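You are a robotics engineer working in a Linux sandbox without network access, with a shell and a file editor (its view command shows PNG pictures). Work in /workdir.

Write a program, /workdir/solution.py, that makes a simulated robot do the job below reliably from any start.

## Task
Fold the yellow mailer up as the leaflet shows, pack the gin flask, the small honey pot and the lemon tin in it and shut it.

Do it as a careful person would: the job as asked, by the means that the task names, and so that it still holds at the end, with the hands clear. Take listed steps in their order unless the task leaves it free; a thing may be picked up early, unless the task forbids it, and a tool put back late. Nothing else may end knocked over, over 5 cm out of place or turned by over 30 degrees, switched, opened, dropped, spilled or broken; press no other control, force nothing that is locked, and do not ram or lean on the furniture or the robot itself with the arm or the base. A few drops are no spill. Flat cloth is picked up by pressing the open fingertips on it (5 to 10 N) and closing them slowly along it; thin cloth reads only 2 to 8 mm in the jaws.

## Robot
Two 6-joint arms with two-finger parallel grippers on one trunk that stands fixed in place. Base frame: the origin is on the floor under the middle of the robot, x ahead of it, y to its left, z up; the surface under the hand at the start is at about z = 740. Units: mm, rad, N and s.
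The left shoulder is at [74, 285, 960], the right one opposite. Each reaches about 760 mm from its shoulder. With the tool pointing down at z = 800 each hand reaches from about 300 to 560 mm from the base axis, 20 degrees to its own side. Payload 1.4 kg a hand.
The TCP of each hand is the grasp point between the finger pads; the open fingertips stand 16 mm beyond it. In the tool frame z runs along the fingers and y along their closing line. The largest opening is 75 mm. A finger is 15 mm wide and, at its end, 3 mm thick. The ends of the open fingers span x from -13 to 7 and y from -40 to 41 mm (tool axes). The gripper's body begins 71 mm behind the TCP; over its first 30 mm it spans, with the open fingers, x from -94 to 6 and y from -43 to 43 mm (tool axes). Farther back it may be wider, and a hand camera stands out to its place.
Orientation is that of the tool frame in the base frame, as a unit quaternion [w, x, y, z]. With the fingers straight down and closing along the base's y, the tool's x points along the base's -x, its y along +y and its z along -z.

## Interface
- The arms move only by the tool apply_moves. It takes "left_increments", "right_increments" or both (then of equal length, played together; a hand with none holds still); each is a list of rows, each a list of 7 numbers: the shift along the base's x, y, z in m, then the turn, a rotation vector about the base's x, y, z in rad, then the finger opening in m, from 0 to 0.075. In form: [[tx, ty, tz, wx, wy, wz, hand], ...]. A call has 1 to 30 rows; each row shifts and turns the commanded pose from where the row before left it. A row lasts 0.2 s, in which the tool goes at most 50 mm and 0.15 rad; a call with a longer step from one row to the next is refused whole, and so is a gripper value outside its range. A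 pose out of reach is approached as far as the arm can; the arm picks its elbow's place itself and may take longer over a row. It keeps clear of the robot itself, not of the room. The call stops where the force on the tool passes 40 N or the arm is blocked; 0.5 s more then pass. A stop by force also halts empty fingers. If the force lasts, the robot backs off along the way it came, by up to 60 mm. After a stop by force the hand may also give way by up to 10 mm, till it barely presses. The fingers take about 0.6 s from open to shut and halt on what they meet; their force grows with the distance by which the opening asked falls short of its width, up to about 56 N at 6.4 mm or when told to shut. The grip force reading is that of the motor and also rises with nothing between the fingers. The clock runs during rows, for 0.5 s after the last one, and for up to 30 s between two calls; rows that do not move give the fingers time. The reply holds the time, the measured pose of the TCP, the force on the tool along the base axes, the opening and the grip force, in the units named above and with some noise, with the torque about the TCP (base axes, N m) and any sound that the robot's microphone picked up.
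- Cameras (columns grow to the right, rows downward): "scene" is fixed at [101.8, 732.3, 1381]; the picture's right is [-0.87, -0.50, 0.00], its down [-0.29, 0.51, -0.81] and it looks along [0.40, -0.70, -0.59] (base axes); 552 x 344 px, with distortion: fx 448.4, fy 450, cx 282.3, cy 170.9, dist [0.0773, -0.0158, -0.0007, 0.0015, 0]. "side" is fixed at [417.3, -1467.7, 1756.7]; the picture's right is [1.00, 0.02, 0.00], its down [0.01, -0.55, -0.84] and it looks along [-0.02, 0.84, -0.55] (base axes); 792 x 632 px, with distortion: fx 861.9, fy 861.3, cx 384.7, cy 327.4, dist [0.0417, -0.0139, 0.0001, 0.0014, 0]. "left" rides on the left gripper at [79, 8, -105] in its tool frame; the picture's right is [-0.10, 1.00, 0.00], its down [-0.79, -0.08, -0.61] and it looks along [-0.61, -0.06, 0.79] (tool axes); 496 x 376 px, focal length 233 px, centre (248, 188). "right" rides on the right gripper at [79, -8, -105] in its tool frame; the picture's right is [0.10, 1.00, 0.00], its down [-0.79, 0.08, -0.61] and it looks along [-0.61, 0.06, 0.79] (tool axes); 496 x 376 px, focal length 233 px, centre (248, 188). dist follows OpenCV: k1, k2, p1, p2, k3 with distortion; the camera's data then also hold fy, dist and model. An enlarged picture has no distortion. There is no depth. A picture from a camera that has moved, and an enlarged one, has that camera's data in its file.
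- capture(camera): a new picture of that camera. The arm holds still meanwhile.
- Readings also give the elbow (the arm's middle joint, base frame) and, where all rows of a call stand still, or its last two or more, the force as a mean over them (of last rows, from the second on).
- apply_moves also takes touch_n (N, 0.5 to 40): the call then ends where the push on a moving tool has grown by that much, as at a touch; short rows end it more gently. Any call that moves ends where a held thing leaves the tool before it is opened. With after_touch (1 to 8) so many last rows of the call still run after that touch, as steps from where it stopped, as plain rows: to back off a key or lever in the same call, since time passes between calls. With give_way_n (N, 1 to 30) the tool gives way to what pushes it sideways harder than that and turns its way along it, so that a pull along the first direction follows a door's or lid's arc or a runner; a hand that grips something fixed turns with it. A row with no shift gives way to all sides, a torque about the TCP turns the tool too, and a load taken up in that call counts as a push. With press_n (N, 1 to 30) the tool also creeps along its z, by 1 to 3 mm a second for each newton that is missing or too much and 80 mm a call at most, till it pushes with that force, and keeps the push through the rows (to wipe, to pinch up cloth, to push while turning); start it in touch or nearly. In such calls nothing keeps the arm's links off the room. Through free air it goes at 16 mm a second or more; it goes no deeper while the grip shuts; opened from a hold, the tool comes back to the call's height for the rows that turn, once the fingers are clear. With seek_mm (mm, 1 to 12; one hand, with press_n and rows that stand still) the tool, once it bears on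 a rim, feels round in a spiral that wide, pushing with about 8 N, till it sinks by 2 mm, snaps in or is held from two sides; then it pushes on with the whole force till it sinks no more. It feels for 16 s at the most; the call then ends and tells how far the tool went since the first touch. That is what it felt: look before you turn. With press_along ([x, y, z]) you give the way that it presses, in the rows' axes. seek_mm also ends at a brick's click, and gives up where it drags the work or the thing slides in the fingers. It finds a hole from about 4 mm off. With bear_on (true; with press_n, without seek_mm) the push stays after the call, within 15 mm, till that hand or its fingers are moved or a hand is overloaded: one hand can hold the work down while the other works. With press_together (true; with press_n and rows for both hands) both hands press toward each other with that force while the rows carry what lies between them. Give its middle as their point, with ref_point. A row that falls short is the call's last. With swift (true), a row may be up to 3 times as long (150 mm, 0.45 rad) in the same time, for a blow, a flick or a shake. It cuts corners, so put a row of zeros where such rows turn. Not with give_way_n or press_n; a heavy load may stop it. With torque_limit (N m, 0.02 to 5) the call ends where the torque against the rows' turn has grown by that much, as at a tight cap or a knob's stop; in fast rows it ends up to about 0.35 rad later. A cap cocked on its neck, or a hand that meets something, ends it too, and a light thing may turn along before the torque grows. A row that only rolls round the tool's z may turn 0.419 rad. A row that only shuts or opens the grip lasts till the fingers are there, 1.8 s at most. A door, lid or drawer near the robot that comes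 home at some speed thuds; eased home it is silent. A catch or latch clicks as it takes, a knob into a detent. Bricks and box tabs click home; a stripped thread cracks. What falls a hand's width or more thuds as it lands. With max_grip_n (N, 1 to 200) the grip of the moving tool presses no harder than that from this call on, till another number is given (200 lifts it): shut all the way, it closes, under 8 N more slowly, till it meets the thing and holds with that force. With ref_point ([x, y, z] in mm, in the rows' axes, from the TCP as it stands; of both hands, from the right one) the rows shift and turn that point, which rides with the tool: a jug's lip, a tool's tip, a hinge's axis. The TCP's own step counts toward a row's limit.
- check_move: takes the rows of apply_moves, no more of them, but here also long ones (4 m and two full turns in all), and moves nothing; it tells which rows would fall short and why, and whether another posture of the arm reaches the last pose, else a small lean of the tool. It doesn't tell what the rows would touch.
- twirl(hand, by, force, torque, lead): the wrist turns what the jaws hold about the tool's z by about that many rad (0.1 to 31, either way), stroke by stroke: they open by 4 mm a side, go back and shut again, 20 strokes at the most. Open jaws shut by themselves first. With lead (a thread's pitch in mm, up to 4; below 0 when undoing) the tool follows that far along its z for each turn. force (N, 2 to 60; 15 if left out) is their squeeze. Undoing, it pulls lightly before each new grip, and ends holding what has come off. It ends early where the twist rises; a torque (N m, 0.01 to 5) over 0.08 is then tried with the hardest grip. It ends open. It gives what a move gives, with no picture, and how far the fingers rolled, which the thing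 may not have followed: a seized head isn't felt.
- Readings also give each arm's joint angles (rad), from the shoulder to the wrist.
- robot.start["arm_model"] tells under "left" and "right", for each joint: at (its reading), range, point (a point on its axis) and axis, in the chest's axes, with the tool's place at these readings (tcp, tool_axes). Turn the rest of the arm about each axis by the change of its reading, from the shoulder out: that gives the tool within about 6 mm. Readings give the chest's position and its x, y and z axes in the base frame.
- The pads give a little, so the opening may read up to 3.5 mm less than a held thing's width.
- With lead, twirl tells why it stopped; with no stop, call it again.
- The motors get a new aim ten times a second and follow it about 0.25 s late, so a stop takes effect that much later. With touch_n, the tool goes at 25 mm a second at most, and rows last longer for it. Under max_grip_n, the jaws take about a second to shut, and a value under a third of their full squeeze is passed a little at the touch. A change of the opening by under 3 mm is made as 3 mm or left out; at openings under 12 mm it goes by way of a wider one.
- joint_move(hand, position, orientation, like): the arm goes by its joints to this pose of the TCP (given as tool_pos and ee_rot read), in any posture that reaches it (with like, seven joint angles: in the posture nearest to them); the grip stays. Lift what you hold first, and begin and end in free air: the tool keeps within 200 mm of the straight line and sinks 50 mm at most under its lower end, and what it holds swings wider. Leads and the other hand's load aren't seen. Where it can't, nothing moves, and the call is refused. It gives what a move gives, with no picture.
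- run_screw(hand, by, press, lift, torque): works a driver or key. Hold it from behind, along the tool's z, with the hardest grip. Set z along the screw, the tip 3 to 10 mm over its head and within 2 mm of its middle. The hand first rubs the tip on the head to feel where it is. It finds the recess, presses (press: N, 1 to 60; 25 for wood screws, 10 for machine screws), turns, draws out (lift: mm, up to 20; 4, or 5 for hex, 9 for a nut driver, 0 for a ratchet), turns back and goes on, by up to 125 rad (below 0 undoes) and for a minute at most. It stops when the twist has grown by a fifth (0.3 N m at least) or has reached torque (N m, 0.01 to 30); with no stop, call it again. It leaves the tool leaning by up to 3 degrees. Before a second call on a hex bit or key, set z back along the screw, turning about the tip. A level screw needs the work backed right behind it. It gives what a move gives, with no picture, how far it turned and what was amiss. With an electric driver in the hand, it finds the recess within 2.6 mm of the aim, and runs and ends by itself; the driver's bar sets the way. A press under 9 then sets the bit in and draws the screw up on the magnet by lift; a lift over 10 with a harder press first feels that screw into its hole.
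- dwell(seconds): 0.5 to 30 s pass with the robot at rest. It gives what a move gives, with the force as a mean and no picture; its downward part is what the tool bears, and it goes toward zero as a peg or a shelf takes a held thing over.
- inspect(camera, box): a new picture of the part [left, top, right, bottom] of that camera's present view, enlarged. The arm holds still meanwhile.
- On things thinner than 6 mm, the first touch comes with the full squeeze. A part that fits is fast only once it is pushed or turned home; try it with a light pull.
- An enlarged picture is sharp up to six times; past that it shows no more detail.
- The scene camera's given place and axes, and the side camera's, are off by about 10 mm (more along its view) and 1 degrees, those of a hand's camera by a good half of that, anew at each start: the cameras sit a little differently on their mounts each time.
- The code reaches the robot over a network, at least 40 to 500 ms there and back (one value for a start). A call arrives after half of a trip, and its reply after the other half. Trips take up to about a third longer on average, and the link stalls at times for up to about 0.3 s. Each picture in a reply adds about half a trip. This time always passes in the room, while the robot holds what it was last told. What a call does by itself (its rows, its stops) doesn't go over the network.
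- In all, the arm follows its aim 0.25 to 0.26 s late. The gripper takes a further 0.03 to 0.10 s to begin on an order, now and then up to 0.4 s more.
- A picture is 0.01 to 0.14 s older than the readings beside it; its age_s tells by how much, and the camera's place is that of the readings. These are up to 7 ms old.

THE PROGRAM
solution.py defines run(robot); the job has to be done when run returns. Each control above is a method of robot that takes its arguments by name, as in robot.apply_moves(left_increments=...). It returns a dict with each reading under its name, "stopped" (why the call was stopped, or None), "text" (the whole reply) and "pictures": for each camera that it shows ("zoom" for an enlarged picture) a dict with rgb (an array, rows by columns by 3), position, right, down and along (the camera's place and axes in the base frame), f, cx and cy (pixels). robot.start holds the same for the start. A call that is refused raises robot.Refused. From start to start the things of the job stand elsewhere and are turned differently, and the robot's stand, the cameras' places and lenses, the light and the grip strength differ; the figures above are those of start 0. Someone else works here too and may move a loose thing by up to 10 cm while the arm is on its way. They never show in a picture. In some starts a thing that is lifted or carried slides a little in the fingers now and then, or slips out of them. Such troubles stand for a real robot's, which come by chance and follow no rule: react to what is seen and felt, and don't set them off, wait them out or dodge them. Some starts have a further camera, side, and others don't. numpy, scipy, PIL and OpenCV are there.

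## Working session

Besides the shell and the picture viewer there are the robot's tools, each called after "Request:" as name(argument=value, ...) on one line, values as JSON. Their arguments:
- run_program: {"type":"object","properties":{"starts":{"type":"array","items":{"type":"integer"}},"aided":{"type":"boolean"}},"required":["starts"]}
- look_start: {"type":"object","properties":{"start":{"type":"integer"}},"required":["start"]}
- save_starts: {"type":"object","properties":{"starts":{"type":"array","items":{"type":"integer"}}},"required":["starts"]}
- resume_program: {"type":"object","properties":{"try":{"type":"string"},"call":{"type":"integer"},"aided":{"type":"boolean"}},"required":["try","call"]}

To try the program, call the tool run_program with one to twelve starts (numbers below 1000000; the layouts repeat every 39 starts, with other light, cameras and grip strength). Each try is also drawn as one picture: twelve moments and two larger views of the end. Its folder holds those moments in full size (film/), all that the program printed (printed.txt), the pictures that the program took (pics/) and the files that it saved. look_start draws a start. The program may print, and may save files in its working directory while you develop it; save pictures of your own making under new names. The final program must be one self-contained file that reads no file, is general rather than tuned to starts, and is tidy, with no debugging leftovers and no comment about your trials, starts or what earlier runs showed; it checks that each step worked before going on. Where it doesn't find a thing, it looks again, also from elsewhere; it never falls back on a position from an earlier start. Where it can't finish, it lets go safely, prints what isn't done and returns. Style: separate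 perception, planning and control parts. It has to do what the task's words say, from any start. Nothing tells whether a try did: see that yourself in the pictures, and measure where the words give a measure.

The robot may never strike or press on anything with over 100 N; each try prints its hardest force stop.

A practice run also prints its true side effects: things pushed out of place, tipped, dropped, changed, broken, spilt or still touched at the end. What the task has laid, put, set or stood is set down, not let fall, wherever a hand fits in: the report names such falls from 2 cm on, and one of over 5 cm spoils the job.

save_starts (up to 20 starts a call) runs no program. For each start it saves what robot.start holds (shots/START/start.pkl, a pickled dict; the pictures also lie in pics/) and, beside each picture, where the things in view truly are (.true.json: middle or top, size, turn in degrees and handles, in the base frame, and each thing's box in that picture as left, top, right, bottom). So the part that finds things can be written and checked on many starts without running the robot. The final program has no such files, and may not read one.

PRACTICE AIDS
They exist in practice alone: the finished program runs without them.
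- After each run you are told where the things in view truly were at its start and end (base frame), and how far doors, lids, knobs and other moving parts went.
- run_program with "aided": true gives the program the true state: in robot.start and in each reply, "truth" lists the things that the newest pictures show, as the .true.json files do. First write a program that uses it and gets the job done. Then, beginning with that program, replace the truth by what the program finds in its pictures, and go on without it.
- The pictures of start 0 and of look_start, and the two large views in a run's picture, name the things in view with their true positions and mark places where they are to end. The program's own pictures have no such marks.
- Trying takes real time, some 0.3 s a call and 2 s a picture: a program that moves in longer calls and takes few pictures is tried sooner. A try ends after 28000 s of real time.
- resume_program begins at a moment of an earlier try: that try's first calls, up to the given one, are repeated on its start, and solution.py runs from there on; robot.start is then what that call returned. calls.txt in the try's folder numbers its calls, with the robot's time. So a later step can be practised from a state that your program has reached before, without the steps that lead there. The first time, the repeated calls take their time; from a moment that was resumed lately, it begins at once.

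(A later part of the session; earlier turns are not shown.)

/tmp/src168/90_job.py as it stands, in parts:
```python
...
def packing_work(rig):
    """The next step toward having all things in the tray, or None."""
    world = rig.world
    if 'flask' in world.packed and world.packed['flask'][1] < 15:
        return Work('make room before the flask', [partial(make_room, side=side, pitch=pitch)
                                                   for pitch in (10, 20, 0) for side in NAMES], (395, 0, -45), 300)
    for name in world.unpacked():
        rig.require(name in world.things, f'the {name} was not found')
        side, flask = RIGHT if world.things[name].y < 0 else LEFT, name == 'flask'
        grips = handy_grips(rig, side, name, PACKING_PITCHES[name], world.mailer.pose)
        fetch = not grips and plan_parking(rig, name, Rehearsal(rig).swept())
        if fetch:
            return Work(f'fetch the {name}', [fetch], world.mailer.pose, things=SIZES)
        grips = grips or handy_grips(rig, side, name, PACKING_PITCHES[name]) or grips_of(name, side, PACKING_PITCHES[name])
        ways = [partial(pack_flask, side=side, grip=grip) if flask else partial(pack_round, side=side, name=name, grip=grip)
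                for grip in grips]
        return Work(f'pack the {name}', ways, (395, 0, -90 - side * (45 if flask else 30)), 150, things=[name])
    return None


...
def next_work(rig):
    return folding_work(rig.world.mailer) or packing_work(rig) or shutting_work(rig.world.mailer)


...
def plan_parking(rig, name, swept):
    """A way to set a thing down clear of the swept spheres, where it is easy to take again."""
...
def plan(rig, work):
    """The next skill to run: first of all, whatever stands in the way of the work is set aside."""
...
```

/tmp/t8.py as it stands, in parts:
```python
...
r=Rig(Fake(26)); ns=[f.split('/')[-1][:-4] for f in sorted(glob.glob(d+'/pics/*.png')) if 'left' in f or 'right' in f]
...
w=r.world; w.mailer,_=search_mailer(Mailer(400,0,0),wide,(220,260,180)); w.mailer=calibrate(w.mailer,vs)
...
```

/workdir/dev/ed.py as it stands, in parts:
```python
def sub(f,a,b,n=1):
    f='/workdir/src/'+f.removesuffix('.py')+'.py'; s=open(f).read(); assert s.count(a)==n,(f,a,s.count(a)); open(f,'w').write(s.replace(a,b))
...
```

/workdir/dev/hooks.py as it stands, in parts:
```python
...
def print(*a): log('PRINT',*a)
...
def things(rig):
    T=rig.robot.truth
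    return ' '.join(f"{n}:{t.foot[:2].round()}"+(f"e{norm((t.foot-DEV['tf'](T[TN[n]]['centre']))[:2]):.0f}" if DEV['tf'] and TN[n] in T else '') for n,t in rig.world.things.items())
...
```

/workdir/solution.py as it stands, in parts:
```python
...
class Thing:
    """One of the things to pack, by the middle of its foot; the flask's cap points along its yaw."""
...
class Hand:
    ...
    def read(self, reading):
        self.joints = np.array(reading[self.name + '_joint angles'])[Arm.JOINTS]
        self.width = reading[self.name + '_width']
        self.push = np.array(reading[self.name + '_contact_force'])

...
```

```bash
cd /workdir; cat src/80_lid.py; cat /tmp/t8.py; sed -n 1,400p src/50_plan.py
```

```text
# ======================================================================================
# Skills: creasing the wings and the tuck flap, and shutting the lid
# ======================================================================================

def pinch_wing(stance):
    def aim():
        return on_wing(stance.angle('wing'), stance.angle('lid'), max(12, stance.angle('wing')), width=40)

    stance.approach(lambda: aim().back(50), {'wing': 5})
    stance.move(aim(), step=12)
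    stance.pinch(0.8, 5.5, 'a wing')
    stance.expect({'wing': max(12, stance.angle('wing'))})


def right_lid(rig, stances):
    """Swing a lid that leans back forward by its wings, so far that it springs back upright."""
    swing = between([[stances[0].angle('lid')], [22], [2]], (6, 3))
    together(rig, {stance: [on_wing(stance.angle('wing'), lid) for lid, in swing] for stance in stances}, step=8)
    stances[0].expect({'lid': 0})


def twist_wings(rig):
    """Crease both wings at once, so that the twists cancel and the tray stays put."""
    stances = Stance(rig, RIGHT), Stance(rig, LEFT)
    for stance in stances:
        pinch_wing(stance)
    if stances[0].angle('lid') < -5:
        with contextlib.suppress(Infeasible):
            right_lid(rig, stances)
    together(rig, {stance: [on_wing(fold, stance.angle('lid')) for fold, in between([[stance.angle('wing')], [88], [55]], (6, 3))]
                   for stance in stances}, step=8)
    for stance in stances:
        stance.release(26, 45)
        stance.expect({'wing': 43})


def fold_wing(rig, side):
    """Squeeze a creased wing against the lid, so far that it springs back to stand just past square."""
    worker, holder = Stance(rig, side), Stance(rig, -side)
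    pinch_side(holder)
    holder.move(Goal(force=-5 * Z))

    def aim():
        return round_wing(worker.angle('wing') - 13, worker.angle('lid'), 12)

    worker.approach(lambda: aim().moved(38 * X), {'wing': 5}, 2, exact=False)
    worker.move(aim(), free=True)
    rig.settle(side)
    start, lid = worker.angle('wing'), worker.angle('lid')
    worker.move(*[round_wing(fold, lid, np.interp(fold, (125, 165), (14, CARD / 2)),
                             force=-np.interp(fold, (45, 90, 135, 165), (0, 2.5, 2.5, 1)) * X)
                  for fold in np.linspace(start, 165, 9)], step=8)
    worker.pinch(2.8, 14, 'the folded wing')
    worker.move(*[round_wing(fold, lid, 6, force=NO_FORCE) for fold in (160, 140, 120, 100)],
                round_wing(80, lid, 8).moved(40 * X), step=10)
    worker.expect({'wing': 92})
    holder.release(30, 45)


def twist_tuck(rig, side):
    """Crease the tuck flap, while the other hand steadies the lid by a wing."""
    worker, holder = Stance(rig, side), Stance(rig, -side)
    pinch_wing(holder)

    def aim():
        return on_tuck(worker.angle('tuck'), worker.angle('lid'), max(10, worker.angle('tuck')), width=50)

    worker.approach(lambda: aim().moved((0, -8, 35)), shift=2)
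    worker.move(aim(), step=12)
    worker.pinch(0.8, 5.5, 'the tuck flap')
    keys = (45, -3), (70, -8), (96, -14), (78, -7), (60, 0)
    together(rig, {worker: [on_tuck(*key) for key in keys], holder: [on_wing(holder.angle('wing'), lid) for _, lid in keys]}, step=8)
    worker.release(50, 45)
    worker.expect({'tuck': 44, 'lid': 0})
    holder.release(26, 45)


def pinch_wing_square(stance):
    """Set a wing square: farther out it lands on the side wall, farther in the tuck flap lands on it."""
    def aim():
        return on_wing(92.5, stance.angle('lid'), at=(104, 160), slant=76 - stance.angle('lid'), width=36)

    stance.approach(lambda: aim().back(55), shift=1.2)
    stance.move(aim(), step=12)
    stance.pinch(0.8, 5.5, 'a wing')


def plant_behind(holder):
    """Plant the shut fingers on the counter behind the back wall, so that the tray cannot slide away."""
    def aim(x, y, z, **rest):
        return Goal((x, y, z), leaning(2, 48), 0, at=6 * X, **rest)

    holder.approach(lambda: aim(45, 72, 45))
    holder.move(aim(20, 66, 12), aim(20, 58, 8), aim(20, 58, -1), Goal(force=-8 * Z), step=8)


def grip_tuck(worker, slant, tilt, midway):
    """Fold the tuck flap past square and hold it so against the lid; midway is done when it stands nearly square.

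    Creased any further, it would not spring against the front wall, and it is that which keeps the lid shut.
    Tells how hard the flap pushes back.
    """
    def aim():
        return round_tuck(min(90, worker.angle('tuck')) - 18, worker.angle('lid'), 16, slant, 0)

    def way(fold):
        return unit(about(X, lid) @ vec(0, np.interp(fold, (40, 75, 96), (-0.4, 0, 0.3)), -1))

    def steps(*folds):
        return [(round_tuck(fold, lid, np.interp(fold, (90, 120), (12, 5)), slant, np.interp(fold, (70, 120), (0, tilt))), way(fold))
                for fold in np.linspace(*folds)]

    worker.approach(lambda: aim().back(35), {'tuck': 5, 'lid': 4}, 2, exact=False)
    worker.move(aim(), free=True)
    worker.rig.settle(worker.side)
    start, lid = min(worker.angle('tuck'), 80), worker.angle('lid')
    force = worker.follow(steps(start, 88, int((88 - start) / 13) + 2), most=10, within=3.5)
    worker.expect({'tuck': 80})
    midway()
    force = 0.75 * worker.follow(steps(96, 114, 3), force, most=10)
    force = worker.follow([(hold_tuck(lid, slant, tilt), way(120))], force, most=10, within=5)
    worker.expect({'tuck': 120})
    return force


def lower_lid(worker, slant, tilt, spring):
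    """Swing the lid down in stages, until the held tuck flap is behind the front wall."""
    start, push = worker.angle('lid'), 1.5
    stages = [start] + [lid for lid in (12, 22, 34, 46, 56, 66) if lid > start + 5] + [75]
    for begin, end in zip(stages, stages[1:]):
        goals = [hold_tuck(lid, slant, np.interp(lid, (start, start + 20), (tilt, 26)),
                           force=about(X, lid) @ vec(0, -push, -np.interp(lid - start, (20, 55), (0.85 * spring, 0))))
                 for lid in np.linspace(begin, end, 4)[1:]]
        worker.move(*goals, step=6, hold=1)
        worker.expect({'lid': end})
        if worker.lag()[2] < -16:
            worker.move(*[hold_tuck(lid, slant, 26, force=NO_FORCE) for lid in np.linspace(end, start, 8)[1:]], step=8)
            raise Setback('a wing caught on a side wall')
        push = np.clip(push + 0.5 * worker.shortfall(goals[-1], about(X, end) @ -Y), 0, 5)


def feel_lid(stance, *retreat):
    """Tell by how far short the pressing fingers stand whether the lid is home, and take them off it."""
    lid = min(90, 90 + stance.lag()[2])
    stance.move(*retreat, step=10)
    stance.expect({'lid': lid, 'tuck': 180 - lid})
    stance.rig.require(lid > SHUT, 'the lid does not go home')


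def tuck_in(worker, slant):
    """Keep the lid down with the rear finger while the front one lets the tuck flap go, and press the lid home."""
    stages = (((76, 42, 35, 3), (77, 52, 44, 3.5), (78, 62, 56, 3.5)),
              ((82, 70, 60, 4), (86, 78, 60, 4)),
              ((90, 84, 60, 6), (92, 86, 60, 10)))
    for keys in stages:
        worker.move(*[behind_lid(lid, 184, CARD / 2, slant, tilt, width, force=-weight * Z) for lid, tilt, width, weight in keys],
                    step=5, hold=2)
    feel_lid(worker, behind_lid(90, 184, CARD / 2, slant, 86, 60, force=NO_FORCE), behind_lid(90, 184, 50, slant, 86, 60))


def shut_lid(rig, side, slant, tilt):
    """Set the wings square, take the lid with the tuck flap folded in, and lower it home."""
    worker, holder = Stance(rig, side), Stance(rig, -side)
    pinch_wing_square(worker)
    worker.release(20, 55)
    pinch_wing_square(holder)
    spring = grip_tuck(worker, slant, tilt, partial(holder.release, 20, 55))
    rest(rig, -side)
    lower_lid(worker, slant, tilt, spring)
    tuck_in(worker, slant)


def shut_lid_again(rig, side, slant, tilt):
    """Take a lid that sprang back half way, and lower it home."""
    worker, holder = Stance(rig, side), Stance(rig, -side)
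    plant_behind(holder)
    lower_lid(worker, slant, tilt, 0.5 * grip_tuck(worker, slant, tilt, lambda: None))
    tuck_in(worker, slant)
    holder.move(Goal(force=NO_FORCE), holder.now.back(50).moved(12 * Y))


def press_lid(rig, side):
    """Press home a lid that stands ajar with its tuck flap inside."""
    presser = Stance(rig, side)
    presser.approach(lambda: on_lid(min(90, presser.angle('lid')), 35), {'lid': 5}, 2)
    presser.move(*[on_lid(lid, weight=weight) for lid, weight in ((78, 3), (85, 5), (90, 7), (92, 12))], step=5, hold=3)
    feel_lid(presser, on_lid(90), on_lid(90, 50))
exec(open("/tmp/t4.py").read().split("\nif __name__")[0])
d='/workdir/runs/169_start260'; D=pickle.load(open('/workdir/runs/170_start260/data.pkl','rb'))['views']
r=Rig(Fake(26)); ns=[f.split('/')[-1][:-4] for f in sorted(glob.glob(d+'/pics/*.png')) if 'left' in f or 'right' in f]
ns[:2]=[f"000_{NAMES[D[i]['side']]}" for i in (0,1)]
def V(n,i): s=RIGHT if 'right' in n else LEFT; assert s==D[i]['side']; return View(pic(d,n),r.hands[s].calibration,D[i]['slack'],D[i]['width'],D[i]['other'])
vs=[V(n,i) for i,n in enumerate(ns[:20])]; wide=vs[:6]
w=r.world; w.mailer,_=search_mailer(Mailer(400,0,0),wide,(220,260,180)); w.mailer=calibrate(w.mailer,vs)
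w.counter=find_counter(wide); lf=find_leaflet(w.mailer,wide); w.fixtures=wall_blocks(w.counter[1])+[lf]*bool(lf); w.things=find_things(SIZES,wide,w)
print(w.mailer.pose,vec(*w.counter),lf and ((lf.centre-lf.turn@lf.half)[:2],bearing(*lf.turn[:2,1])),{n:t.foot[:2] for n,t in w.things.items()})

x=pickle.load(open('/workdir/runs/170_start260/s474.pkl','rb'))
for s,(a,g,c) in x['hands'].items(): h=r.hands[s]; vars(h).update(a); h.goal=Goal(**g)
w.mailer=Mailer(*x['mailer']).at(393,-3,-120); w.packed=dict(x['done']); w.things={'tin':w.things['tin']}
for dx in (0,-3,-6,-10,-14,-20):
    w.things['tin']=Thing('tin',652+dx,-183)
    t=time.time(); g=handy_grips(r,RIGHT,'tin',(26,),w.mailer.pose); g2=handy_grips(r,RIGHT,'tin',(26,)); g3=handy_grips(r,RIGHT,'tin',(10,0,25,40,50))
    wk=next_work(r); print(dx,len(g),len(g2),[(int(a),b) for a,b in g3],wk.name,bool(first_feasible(r,wk.ways,things=wk.things)),'%.1f'%(time.time()-t))
print(r.hands[RIGHT].bias*1000,r.hands[RIGHT].lag*1000)

# ======================================================================================
# Planning: what stands where, and free ways between
# ======================================================================================

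@dataclass
class World:
    """All that is known about the counter."""
    mailer: Mailer = None
    things: dict = field(default_factory=dict)
    fixtures: list = field(default_factory=list)
    counter: tuple = (150., 900., -700., 700.)
    packed: dict = field(default_factory=dict)
    slipped: dict = field(default_factory=dict)

    def unpacked(self):
        return [name for name in SIZES if name not in self.packed]

    def on_counter(self, points, margin):
        front, back, right, left = self.counter
        x, y = points[..., 0], points[..., 1]
        return (x > front + margin) & (x < back - margin) & (y > right + margin) & (y < left - margin)

    def solids(self, mailer=True, but=None):
        blocks = self.fixtures + [thing.block() for name, thing in self.things.items() if name != but]
        return blocks + (self.mailer.blocks() if mailer and self.mailer else [])


def clearance(centres, radii, blocks):
    """For each set of spheres, the gap to the nearest block."""
    if not blocks:
        return np.full(centres.shape[:-2], 1e3)
    turns = np.array([block.turn for block in blocks], 'f4')
    origins = np.array([block.centre @ block.turn for block in blocks], 'f4').ravel()
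    halves = np.array([block.half for block in blocks], 'f4').ravel()
    local = centres.reshape(-1, 3).astype('f4') @ np.hstack(turns) - origins
    outside = np.maximum(np.abs(local) - halves, 0).reshape(*centres.shape[:-1], -1, 3)
    return (np.sqrt(np.einsum('...i,...i', outside, outside).min(-1)) - radii).min(-1)


def arm_gap(a, b):
    """The gap between the hulls of the two arms, less what the robot keeps free round the wrists."""
    radii = RADII + 11 * (HULL[:, 0] > 0)
    squares = (a * a).sum(-1)[..., :, None] + (b * b).sum(-1)[..., None, :] - 2 * a @ np.swapaxes(b, -1, -2)
    return (np.sqrt(np.maximum(squares, 0)) - radii[:, None] - radii).min((-1, -2))


def body_gap(arm, q):
    """At these joint readings, the hand's gap to the zones round trunk and shoulder that the robot keeps it out of."""
    place, turn = arm.pose(q)
    centres, radii = place[..., None, :] + arm.guard[:, :3] @ np.swapaxes(turn, -1, -2), arm.guard[:, 3]
    column = (norm(centres[..., :2] - arm.foot[:2]) - radii).min(-1) - 88
    return np.minimum(column, clearance(centres, radii, [GUARDED]) - 5)


def counter_gap(centres):
    """How far all of a hand but its fingers is above the counter."""
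    return (centres[..., ~FINGER, 2] - RADII[~FINGER]).min(-1) - TABLE - 2


class Router:
    """Finds a way for one arm, straight in its joints or over a few stops, that touches nothing."""
    MARGIN = 14
    LEVERS = vec(420, 450, 350, 230, 190, 90)
    LOW, HIGH = Arm.LOW + vec(0.05, 0.05, 0.45, 0.05, 0.25, 0.05), Arm.HIGH - vec(0.05, 0.05, 0.05, 0.05, 0.25, 0.05)

    def __init__(self, arm, offsets, width, blocks, other, load=None):
        self.arm, self.offsets, self.width, self.blocks, self.other, self.load = arm, offsets, width, blocks, other, load
        self.ends = self.tight = None

    def gaps(self, q):
        centres = self.arm.spheres(q, self.width)
        gap = np.minimum(clearance(centres, RADII, self.blocks), (centres[..., 2] - RADII).min(-1) - TABLE)
        if self.load:
            carried = self.load.spheres(*self.arm.pose(q))
            gap = np.minimum(gap, clearance(carried[..., :3], carried[..., 3], self.blocks))
            gap = np.minimum(gap, (carried[..., 2] - carried[..., 3]).min(-1) - TABLE)
        return np.minimum(gap, np.minimum(body_gap(self.arm, q - self.offsets), arm_gap(centres, self.other) - 8) + 6)

    def line(self, a, b):
        count = int(np.abs(b - a) @ self.LEVERS / 26) + 1
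        return a + (b - a) * np.linspace(0, 1, count + 1)[:, None]

    def reach(self, a, b):
        """How far the arm gets on the line from a to b; the margin is waived near the ends of the route."""
        q = self.line(a, b)
        away = norm(self.arm.pose(q)[0][:, None] - self.ends)
        free = self.gaps(q) >= np.minimum(self.MARGIN, (self.tight - 2 + 0.2 * away).min(1))
        return b if free.all() else q[max(free.argmin() - 1, 0)]

    def route(self, start, end):
        """The stops, as joint angles, on a way from start to end; or None."""
        ends = np.array([start, end])
        (self.ends, turns), self.tight = self.arm.pose(ends), self.gaps(ends)
        if self.reach(start, end) is end:
            return [end]
        trees = [[start]], [[end]]
        for tree, place, turn in zip(trees, self.ends, turns):
            shifts = [h * Z - d * turn[:, 2] for d, h in ((0, 50), (0, 130), (60, 0), (60, 70), (120, 0))]
            stops, room = self.arm.solve(place + np.array(shifts), np.array([turn] * len(shifts)))
            tree += [tree[0] + [self.reach(tree[0][0], stop)] for stop in stops[room > 0.02]]
        pairs = sorted(itertools.product(*trees), key=lambda pair: self.length(pair[0] + pair[1][::-1]))
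        stops = next((a + b[::-1] for a, b in pairs[:20] if self.reach(a[-1], b[-1]) is b[-1]), None) or self.search(trees)
        return stops and self.shorten(stops)[1:]

    def length(self, stops):
        return norm(np.diff(stops, axis=0) * self.LEVERS).sum()

    def search(self, trees):
        """Grow branches from both ends until they meet."""
        def nearest(tree, q):
            return tree[int(norm((vec(*(branch[-1] for branch in tree)) - q) * self.LEVERS).argmin())]

        random = np.random.default_rng(0)
        for k in range(900):
            tree, other = trees[k % 2], trees[1 - k % 2]
            aim = np.clip(tree[random.integers(len(tree))][-1] + 0.3 * random.normal(size=6), self.LOW, self.HIGH)
            branch = nearest(tree, aim)
            tree.append(branch + [self.reach(branch[-1], aim)])
            meeting = nearest(other, tree[-1][-1])
            if self.reach(tree[-1][-1], meeting[-1]) is meeting[-1]:
                return (tree[-1] + meeting[::-1])[::1 - 2 * (k % 2)]
        return None

    def shorten(self, stops):
        """Pull each stop toward its neighbours as far as the way stays free, or leave it out."""
        for _ in range(3):
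            kept = stops[:1]
            for stop, after in zip(stops[1:-1], stops[2:]):
                if self.reach(kept[-1], after) is not after:
                    pulled = (stop + share * ((kept[-1] + after) / 2 - stop) for share in (0.5, 0.2))
                    kept.append(next((q for q in pulled if self.reach(kept[-1], q) is q and self.reach(q, after) is after), stop))
            stops = kept + stops[-1:]
        return stops


def viewpoints(arm, target, turns, distances):
    """Hand poses whose camera sees the target in the free upper part of its picture."""
    turns = np.array([turn for turn in turns for _ in distances])
    reach = np.tile(distances, len(turns) // len(distances))[:, None]
    places = target - reach * (turns @ unit(vec(-0.4, 0, 1))) - turns @ arm.camera[0]
    return places, turns

def attitudes(side, yaw, pitch):
    """Hand orientations to look from, those nearest to the given one first."""
    triples = itertools.product((0, 30, -30, 50, 70, 90, -60), (10, 25, 40, -10), (0, 25, -25))
    triples = sorted(triples, key=lambda t: abs(t[0] - yaw) + 1.5 * abs(t[1] - pitch) + 1.5 * abs(t[2]))
    return [tool(side * yaw, pitch, side * roll) for yaw, pitch, roll in triples]


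# ======================================================================================
# Planning: where to lay the mailer and the things
# ======================================================================================

def pose_gap(a, b):
    """How far apart two poses of the mailer are, roughly in mm at its rim."""
    return norm(a[..., :2] - b[..., :2]) + 3 * np.abs(wrap(a[..., 2] - b[..., 2]))


def pose_line(a, b):
    """Poses that lead from a to b."""
    change = np.r_[b[:2] - a[:2], wrap(b[2] - a[2])]
    return a + change * np.linspace(0, 1, int(pose_gap(a, b) / 22) + 2)[1:, None]


def placed(points, poses):
    """Points of the mailer's frame, at each of these poses."""
    return points @ np.swapaxes(about(Z, poses[:, 2]), 1, 2) + (poses * [1, 1, 0] + (TABLE + CARD / 2) * Z)[:, None]


def pose_room(world, poses):
    """The room that the mailer, folded as it is, has at each pose: to the fixtures and on the counter."""
    corners = np.vstack([np.vstack([o, (o + np.roll(o, 1, 0)) / 2]) for o in world.mailer.at(0, 0, 0).outlines()])
    rim = placed(corners - (TABLE + CARD / 2) * Z, poses)
    support = placed(PANELS['base'][3], poses)[..., 0].min(1) - world.counter[0] + 25
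    return np.minimum(clearance(rim, 0, world.fixtures + [TRUNK]), support)


def poses_near(world, wanted, spacing):
    """The poses at which the mailer has room, those nearest to the wanted one first."""
    spans = (-60, 101, 20), (-200, 121, 25), (-40, 41, 10)
    offsets = np.array(list(itertools.product(*(np.arange(low, high, step * spacing) for low, high, step in spans))), float)
    poses = wanted + offsets
    poses = poses[np.argsort(pose_gap(poses, wanted) + 0.5 * np.abs(offsets[:, 0]))]
    for chunk in np.array_split(poses, len(poses) // 64):
        yield from chunk[pose_room(world, chunk) > 14 * spacing]


def slides(world, target):
    """Ways to slide the mailer to a pose without meeting a fixture, as arrays of poses; the shortest first."""
    start = world.mailer.pose
    least = min(6, pose_room(world, start[None])[0] - 1)
    middle = pose_line(start, target)
    middle = middle[len(middle) // 2]
    stops = [middle + offset for offset in itertools.product(range(-120, 81, 40), range(-160, 161, 40), (-30, 0, 30))]
    stops += [np.r_[start[:2], target[2]], np.r_[target[:2], start[2]]]
    stops.sort(key=lambda stop: pose_gap(start, stop) + pose_gap(stop, target))
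    for legs in [[target]] + [[stop, target] for stop in stops]:
        poses = np.vstack([pose_line(a, b) for a, b in zip([start] + legs, legs)])
        if pose_room(world, poses).min() >= least:
            yield poses


def grasp_of(thing, yaw, pitch):
    """The hand round a thing; for the flask, yaw counts from the way its cap points."""
    flask = thing.name == 'flask'
    middle = thing.foot + about(Z, thing.yaw) @ vec(-7 * flask, 0, thing.size[2] / 2 + 1)
    return Goal(middle, tool(yaw + thing.yaw * flask, pitch), min(OPEN, thing.size[1] + 24), at=-6 * Z)


def grips_of(name, side, pitches):
    yaws = (0, 180) if name == 'flask' else side * vec(15, 45, -15, 75, -45, 105)
    return [(yaw, pitch) for pitch in pitches for yaw in yaws]


class Load:
    """A held thing: where it was taken from, and how it sits in the hand that took it at this pose."""

    def __init__(self, thing, place, turn):
        self.thing, self.turn, self.foot = thing, turn, (thing.foot - place) @ turn * [1, 0, 1]
        counts, inner = np.ceil(thing.size / 20).astype(int), thing.size / 2 - 9
        points = np.array(list(itertools.product(*map(np.linspace, -inner, inner, counts + 1))))
        if thing.name != 'flask':
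            points[:, :2] *= np.minimum(inner[0] / np.maximum(norm(points[:, :2]), 1), 1)[:, None]
        block = thing.block()
        self.points = self.foot + (points @ block.turn.T + block.centre - thing.foot) @ turn

    def spheres(self, place, turn):
        return np.insert(place[..., None, :] + self.points @ np.swapaxes(turn, -1, -2), 3, 9, -1)


def room_for(thing, swept):
    """The gap between a thing and some spheres."""
    return (thing.block().distance(swept[:, :3]) - swept[:, 3]).min(initial=1e3)


def parking_places(world, thing, swept, busy):
    """Free places for a thing, clear of the swept spheres and best well away from the busy point."""
    spots = np.array([(x, y, TABLE) for x in range(230, 600, 25) for y in range(-550, 551, 25)], float)
    spots = spots[world.on_counter(spots, 30 + thing.size[0] / 2)]
    radius = norm(thing.size[:2]) / 2
    spots = spots[clearance(spots[:, None] + 15 * Z, radius, world.solids(but=thing.name)) > 35]
    cost = norm(spots - thing.foot) + np.abs(spots[:, 0] - 380) + 4 * np.maximum(370 - norm(spots[:, :2] - busy), 0)
    for spot in spots[np.argsort(cost)]:
        if (norm(swept[:, :2] - spot[:2]) - swept[:, 3]).min(initial=1e3) > radius + 20:
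            yield spot


# ======================================================================================
# Planning: hand poses on the mailer, in its frame and for its right end
# ======================================================================================

@dataclass
class Goal:
    """A waypoint of a hand; what is left out stays. at is the point of the hand that goes to place."""
    place: np.ndarray = None
    turn: np.ndarray = None
    width: float = None
    force: np.ndarray = None
    at: np.ndarray = None

    def __post_init__(self):
        for name in ('place', 'force', 'at'):
            if getattr(self, name) is not None:
                setattr(self, name, np.asarray(getattr(self, name), float))

    def after(self, last):
        """This waypoint in full, for the point between the fingertips."""
        turn = last.turn if self.turn is None else self.turn
        place = last.place if self.place is None else self.place - (0 if self.at is None else turn @ self.at)
        return Goal(place, turn, last.width if self.width is None else self.width,
                    last.force if self.force is None else self.force)

    def moved(self, shift, **changes):
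        return replace(self, place=self.place + shift, **changes)

    def back(self, distance, **changes):
        """The same waypoint, drawn back along the fingers."""
        return self.moved(-distance * self.turn[:, 2], **changes)

    def swung(self, point, axis, degrees, **changes):
        turn = about(axis, degrees)
        return replace(self, place=point + turn @ (self.place - point), turn=turn @ self.turn, **changes)


NO_FORCE = np.zeros(3)


def resting(side):
    return Goal((320, -300 * side, 950), tool(0, 10), OPEN, NO_FORCE)


def facing(yaw=0, pitch=0, roll=0):
    """As tool, for a hand that faces the lid."""
    return tool(yaw + 90, pitch, roll)


def leaning(pitch, roll):
    return about(Y, roll) @ facing(0, pitch)


def on_panel(name, angles, point, along, camera, **rest):
    """Fingertips at a point of a panel's flat coordinates, with the fingers and the camera in its plane."""
    turn, origin = folded(name, angles)
    return Goal(origin + turn @ vec(*point), turn @ axes(vec(*along, 0), vec(*camera, 0)), **rest)


def outside_of(name, angles, point, gap=CARD / 2):
    """A point just off a panel's outer face, and the direction that folds the panel further."""
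    turn, origin = folded(name, angles)
    return origin + turn @ vec(*point, -gap), turn[:, 2]


def round_crease(crease, y, angle, radius, inward=0., onward=0., gap=0., **rest):
    """A fingertip on an arc about a crease along y, pushing toward the crease and along the arc."""
    out, ahead = vec(cos(angle), 0, sin(angle)), vec(-sin(angle), 0, cos(angle))
    return Goal(vec(crease, y, 0) + radius * out - gap * ahead, force=onward * ahead - inward * out, **rest)


def on_ear(wall, rise, fold, pitch, along=26, up=24):
    """A pinch on the upright ear of the front (-1) or back (1) wall, which has risen by some degrees."""
    place = (90 + up * cos(fold), wall * (54 + along * cos(rise) - up * sin(rise)), along * sin(rise) + up * cos(rise))
    return Goal(place, facing(0, pitch), 30, at=-2 * Z)


def on_front_wall(rise, x, slant, width=None):
    """A pinch on the front wall's free edge, with the hand slanted toward the wall's end."""
    return on_panel('front', {'front': rise}, (x, -96, 0), (-sin(slant), cos(slant)), (1, 0), width=width)


def on_inner_wall(outer, top, inner, radius, gap=CARD / 2):
    return outside_of('innerR', {'outerR': outer, 'topR': top, 'innerR': inner}, (158.2 + radius, 0), gap)


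def outer_tip_at(place, roll, width, **rest):
    """The outer finger's lowest corner at a place beside the middle of a side wall."""
    return Goal(np.asarray(place) - 4 * Y, leaning(35, roll), width, at=(5, -width / 2, 0), **rest)


def astride_wall(outer, inner, **rest):
    """The outer fingertip at one place and the inner one at another."""
    span = inner - np.asarray(outer)
    return outer_tip_at(outer, bearing(-span[0], span[2]), norm(span), **rest)



def on_wing(fold, lid=0, twist=None, at=(100, 176), slant=62, **rest):
    """A pinch on a wing, from above and outside; twist is the fold that the hand is turned for, if another."""
    def pinch(angle):
        return on_panel('wingR', {'back': 90, 'lid': lid, 'wingR': angle}, (*at, 0),
                        (-sin(slant), -cos(slant)), (cos(slant), -sin(slant)), **rest)

    return replace(pinch(fold), turn=pinch(fold if twist is None else twist).turn)


def round_flap(fold, radius):
    """A fingertip's place on the outer face of a flap of the lid: beyond its crease, and ahead of the lid."""
    return max(-28, radius * cos(fold) + CARD / 2 * sin(fold)), radius * sin(fold) - CARD / 2 * cos(fold) + 3 * max(0, -cos(fold))


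def round_wing(fold, lid, behind, **rest):
    """One fingertip on the outer face of a folding wing, and the other so far behind the lid."""
    beyond, ahead = round_flap(fold, 34)
    return on_panel('lid', {'back': 90, 'lid': lid}, (82 + beyond, 172, (ahead - behind) / 2),
                    (-sin(66), -cos(66)), (cos(66), -sin(66)), width=ahead + behind, **rest)


def on_tuck(fold, lid, twist=None, **rest):
    """A pinch on the tuck flap, as on_wing."""
    def pinch(angle):
        return on_panel('tuck', {'back': 90, 'lid': lid, 'tuck': angle}, (38, 248, 0),
                        (-cos(70), -sin(70)), (sin(70), -cos(70)), **rest)

    return replace(pinch(fold), turn=pinch(fold if twist is None else twist).turn)


def behind_lid(lid, along, gap, slant, tilt, width, **rest):
    """The rear fingertip just off the lid's outer face; the fingers slant toward its middle and tilt away from its plane."""
    angles = {'back': 90, 'lid': lid}
    attitude = about(X, lid + 90 - tilt) @ axes(vec(-sin(slant), -cos(slant), 0), vec(cos(slant), -sin(slant), 0))
    return Goal(outside_of('lid', angles, (0, along), gap)[0], attitude, width, at=(5, -width / 2, 0), **rest)


def round_tuck(fold, lid, behind, slant, tilt, **rest):
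    """One fingertip on the outer face of the folding tuck flap, and the other so far behind the lid."""
    beyond, ahead = round_flap(fold, 39)
    width = (ahead + behind) / cos(tilt)
    return behind_lid(lid, 216.7 + beyond - width * sin(tilt), behind, slant, tilt, width, **rest)


def hold_tuck(lid, slant, tilt, **rest):
    """The tuck flap folded well past square, between a fingertip and the lid."""
    return behind_lid(lid, 200 - 36.4 * sin(tilt), CARD / 2, slant, tilt, 36.4, **rest)


def on_lid(lid, gap=CARD / 2, weight=0., x=30):
    """Shut fingers on the lid near its front edge, bearing down on it."""
    place, _ = outside_of('lid', {'back': 90, 'lid': lid}, (x, 192), gap + 3 * cos(lid))
    return Goal(place, facing(90, 35), 0, -weight * Z, 4 * X)
```

```bash
cd /workdir; grep -n "caution" src/*.py; sed -n '/^class Rehearsal/,/^class Stance/p' src/60_control.py | head -150; cat runs/169_start260/printed.txt | head -20; cat src/70_survey.py
```

```text
src/60_control.py:86:        self.caution, self.dead_ends = 0, []
src/60_control.py:305:    def __init__(self, rig, pose=None, things=(), caution=2):
src/60_control.py:310:        self.ROOM, self.SPARE = self.MARGINS[rig.caution % 3 if pose is None else caution]
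src/90_job.py:133:def plan_move(rig, work, gain=-np.inf, count=60, caution=2, spacing=1.):
src/90_job.py:139:        if not hopeless(rig, target) and first_feasible(rig, work.ways, pose=target, things=work.things, caution=caution):
src/90_job.py:240:            rig.caution = 0
src/90_job.py:246:            rig.caution += isinstance(setback, Infeasible)
class Rehearsal(Rig):
    """Goes through a skill without moving, to learn whether it can be done and what room it takes.

    Margins are wider for a pose that the mailer has yet to be slid to.
    """
    MARGINS, NEARER = ((0.035, 3), (0.05, 6), (0.07, 10)), (0, 10)

    def __init__(self, rig, pose=None, things=(), caution=2):
        world = rig.world
        self.world = replace(world, mailer=world.mailer.at(*(world.mailer.pose if pose is None else pose)), packed=dict(world.packed),
                             things={name: thing for name, thing in world.things.items() if name in things})
        self.hands, self.heard, self.trace = {side: copy.copy(hand) for side, hand in rig.hands.items()}, '', []
        self.ROOM, self.SPARE = self.MARGINS[rig.caution % 3 if pose is None else caution]
        self.expect(self.world.mailer)
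        for side, hand in self.hands.items() if pose is not None else ():
            hand.goal = resting(side)
            hand.q = hand.arm.solve(hand.goal.place, hand.goal.turn)[0]

    def passes(self, skill):
        try:
            skill(self)
        except Infeasible:
            return False
        return True

    def swept(self):
        """Spheres round all that came low over the counter: x, y, z, radius."""
        parts = [np.insert(part.rim(), 3, 8, 1) if isinstance(part, Mailer) else part for part in self.trace]
        spheres = np.vstack(parts)
        return spheres[spheres[:, 2] - spheres[:, 3] < TABLE + 60]

    def route(self, router, start, end):
        return [end]

    def travel(self, side, goal):
        count = len(self.trace)
        super().travel(side, goal)
        self.trace[count] = self.trace[count][-len(RADII):]

    def play(self, plans, goals, hold, free, options):
        for side, (path, widths, _) in plans.items():
            hand = self.hands[side]
            hand.q, hand.goal = path[-1], goals[side]
            centres = hand.spheres(path, widths).reshape(-1, 3)
            self.trace.append(np.column_stack([centres, np.tile(RADII, len(path))]))

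    def expect(self, mailer):
        self.world.mailer = mailer
        self.trace.append(mailer)

    def pose(self, side):
        return self.hands[side].goal.place, self.hands[side].goal.turn

    def settle(self, side, tolerance=None):
        pass

    def look(self, side, unsure, shift=None, free=None):
        pass

    def spot(self, side, name):
        return 0

    def confirm(self, condition):
        return True


class Stance:
Setback while trying to pack the tin: no way was found to pack the tin.
Setback while trying to pack the tin: no way was found to pack the tin.
Setback while trying to pack the tin: no way was found to pack the tin.
Setback while trying to pack the tin: no way was found to pack the tin.
Setback while trying to pack the tin: no way was found to pack the tin.
Setback while trying to pack the tin: no way was found to pack the tin.
Setback while trying to pack the tin: no way was found to pack the tin.
Setback while trying to pack the tin: no way was found to pack the tin.
Setback while trying to pack the tin: no way was found to pack the tin.
Setback while trying to pack the tin: no way was found to pack the tin.
Not done: packing the tin, shutting the lid.

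# ======================================================================================
# Skills: looking round
# ======================================================================================

def rest(rig, side):
    rig.travel(side, resting(side))


def sweep_counter(rig, yaw=0):
    """Views that together cover the whole counter."""
    views = []
    for side in (LEFT, RIGHT):
        for place, pitch in (((290, 250, 930), -14), ((340, 270, 1000), 26)):
            with contextlib.suppress(Infeasible):
                rig.travel(side, Goal(vec(*place) * [1, -side, 1], tool(side * yaw, pitch), OPEN))
                views.append(rig.view(side))
    return views


def circle_blank(rig, side):
    """Views of the flat blank from postures as unlike each other as can be."""
    arm, views = ARMS[side], []
    places, turns = viewpoints(arm, rig.world.mailer.centre, attitudes(side, 0, 15), (230, 300))
    q, room = arm.solve(places, turns)
    clear = (places + turns @ arm.camera[0])[:, 0] > TRUNK.half[0] - 40
    q = q[(room > 0.12) & clear & (rig.router(side, OPEN).gaps(q) > 30)]
    stops = [rig.hands[side].q]
    for _ in range(7 * bool(len(q))):
        stops.append(q[norm(q[:, None] - stops).min(1).argmax()])
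    del stops[0]
    while stops:
        stop = stops.pop(int(norm(stops - rig.hands[side].q).argmin()))
        with contextlib.suppress(Infeasible):
            rig.travel(side, Goal(*arm.pose(stop), (OPEN, 40)[len(views) % 2]))
            views.append(rig.view(side))
    rest(rig, side)
    return views


def survey(rig):
    """Find the blank, calibrate both arms on it, and find all else on the counter."""
    world = rig.world
    world.fixtures = [leaflet_block(410, -60, 0, 900), Block('unseen', vec(500, 0, TABLE), vec(400, 900, 50))]
    first = [rig.view(side, rig.robot.start['pictures'][name]) for side, name in NAMES.items()]
    for yaw in (0, 20, -20):
        wide, first = first + sweep_counter(rig, yaw), []
        world.mailer, _ = search_mailer(Mailer(400, 0, 0), wide, (220, 260, 180))
        mailer = calibrate(world.mailer, wide + circle_blank(rig, LEFT) + circle_blank(rig, RIGHT))
        if mailer:
            break
    rig.require(mailer, 'the flat mailer was not found')
    for hand in rig.hands.values():
        hand.rebase(OPEN)
    world.mailer, world.counter = mailer, find_counter(wide)
    leaflet = find_leaflet(mailer, wide) or find_leaflet(mailer, sweep_counter(rig, -20))
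    world.fixtures = wall_blocks(world.counter[1]) + [leaflet] * bool(leaflet)
    world.things = find_things(SIZES, wide, world)
    seek_things(rig)


def seek_things(rig):
    """Look all over the counter for the things whose place is not known."""
    world = rig.world
    for yaw in (0, 25, -25):
        if any(name not in world.things for name in world.unpacked()):
            world.things = find_things(world.unpacked(), sweep_counter(rig, yaw), world)


def step_back(rig, side):
    """Bring a hand to its own side of the mailer, where it sees all of it."""
    arm, centre = ARMS[side], rig.world.mailer.centre
    places, turns = viewpoints(arm, centre + 20 * Z, attitudes(side, 62, 25), (400, 440))
    q, room = arm.solve(places, turns)
    aside = (side * (centre[1] - places[:, 1]) > 130) & ((places + turns @ arm.camera[0])[:, 0] > TRUNK.half[0] - 30)
    for k in np.flatnonzero((room > 0.1) & aside & (rig.router(side, OPEN).gaps(q) > 30))[:4]:
        with contextlib.suppress(Infeasible):
            return rig.travel(side, Goal(places[k], turns[k], OPEN))
    rest(rig, side)


def take_stock(rig):
    """Step back with both hands and see how the mailer and the things stand."""
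    world = rig.world
    try:
        step_back(rig, RIGHT)
        step_back(rig, LEFT)
    except Infeasible:
        step_back(rig, LEFT)
        step_back(rig, RIGHT)
    views = [rig.view(side) for side in NAMES]
    for view in views:
        view.discount(world.solids(mailer=False))
    fit = reconstruct(world.mailer, views)
    world.mailer = fit.mailer
    colours = [Colours(view, world) for view in views]
    for name, thing in list(world.things.items()):
        if any(c.misses(thing) for c in colours) and max(c.match(thing)[0] for c in colours) < 0.4:
            del world.things[name]
    seek_things(rig)
    for name, spot in world.slipped.items():
        if name not in world.things and len(world.mailer.locked) == 2 and all(np.abs(spot) < (95, 60)):
            world.packed[name] = spot
    world.slipped = {}
```

```bash
cd /workdir; python3 - <<'E'
exec(open('/workdir/dev/ed.py').read())
sub('src/90_job.py',"fetch = not grips and plan_parking(","fetch = (not grips or rig.caution > 1) and plan_parking(")
sub('src/90_job.py','''    """The next step toward having all things in the tray, or None."""''','''    """The next step toward having all things in the tray, or None; a thing that is hard to reach is fetched nearer first."""''')
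E
diff -r src /tmp/src168; ./build.sh final; awk 'length>135' solution.py | wc -l; OMP_NUM_THREADS=1 timeout 100 python3 /tmp/t8.py 2>&1 | tail -9
```

```text
0
[440.6 -12.7 -89.6] [ 344.  889. -552.  597.] (array([649.6, 173.9]), np.float64(87.86266666785876)) {'flask': array([461.5, 434.3]), 'pot': array([ 480.6, -292.2]), 'tin': array([ 652.3, -183.4])}
0 0 0 [(15, 40), (45, 40), (-15, 40), (15, 50), (45, 50), (-15, 50), (-45, 50)] fetch the tin True 0.4
-3 0 0 [(15, 40), (45, 40), (-15, 40), (15, 50), (45, 50), (-15, 50), (-45, 50)] fetch the tin True 0.4
-6 1 1 [(15, 40), (45, 40), (-15, 40), (15, 50), (45, 50), (-15, 50), (-45, 50)] pack the tin True 0.3
-10 1 1 [(15, 25), (15, 40), (45, 40), (-15, 40), (-45, 40), (15, 50), (45, 50), (-15, 50), (-45, 50)] pack the tin True 0.3
-14 2 2 [(15, 25), (15, 40), (45, 40), (-15, 40), (-45, 40), (15, 50), (45, 50), (-15, 50), (-45, 50)] pack the tin True 0.3
-20 3 3 [(15, 25), (-15, 25), (15, 40), (45, 40), (-15, 40), (-45, 40), (15, 50), (45, 50), (-15, 50), (75, 50), (-45, 50)] pack the tin True 0.4
[ -0.3  -2.  -11.7  14.5   0.2   0.1] [5.1 8.9 9.4 7.3 6.5 6.1]
Traceback (most recent call last):
  File "<stdin>", line 2, in <module>
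  File "<string>", line 2, in sub
FileNotFoundError: [Errno 2] No such file or directory: '/workdir/src/src/90_job.py'
```

```bash
cd /workdir; python3 - <<'E'
exec(open('/workdir/dev/ed.py').read())
sub('90_job.py',"fetch = not grips and plan_parking(","fetch = (not grips or rig.caution > 1) and plan_parking(")
sub('90_job.py','''    """The next step toward having all things in the tray, or None."""''','''    """The next step toward having all things in the tray, or None; a thing that is hard to reach is fetched nearer first."""''')
E
diff -r src /tmp/src168; ./build.sh final; awk 'length>135' solution.py | wc -l; cat >> /tmp/t8.py <<'E'
for c in (0,1,2,3,4):
  for dx in (0,-6,-14):
    r.caution=c; w.things['tin']=Thing('tin',652+dx,-183)
    wk=next_work(r)
    try: sk=plan(r,wk); print(c,dx,wk.name,sk.func.__name__,getattr(sk.keywords.get('target'),'foot',None))
    except Infeasible as e: print(c,dx,e)
E
OMP_NUM_THREADS=1 timeout 100 python3 /tmp/t8.py 2>&1 | tail -15
```

```text
diff -r src/90_job.py /tmp/src168/90_job.py
53c53
<     """The next step toward having all things in the tray, or None; a thing that is hard to reach is fetched nearer first."""
---
>     """The next step toward having all things in the tray, or None."""
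62c62
<         fetch = (not grips or rig.caution > 1) and plan_parking(rig, name, Rehearsal(rig).swept())
---
>         fetch = not grips and plan_parking(rig, name, Rehearsal(rig).swept())
0
0 0 fetch the tin park [ 405. -375.  740.]
0 -6 pack the tin pack_round None
0 -14 pack the tin pack_round None
1 0 fetch the tin park [ 405. -375.  740.]
1 -6 pack the tin pack_round None
1 -14 pack the tin pack_round None
2 0 fetch the tin park [ 405. -375.  740.]
2 -6 fetch the tin park [ 405. -375.  740.]
2 -14 fetch the tin park [ 405. -375.  740.]
3 0 fetch the tin park [ 405. -375.  740.]
3 -6 fetch the tin park [ 405. -375.  740.]
3 -14 fetch the tin park [ 405. -375.  740.]
4 0 fetch the tin park [ 405. -375.  740.]
4 -6 fetch the tin park [ 405. -375.  740.]
4 -14 fetch the tin park [ 405. -375.  740.]
```

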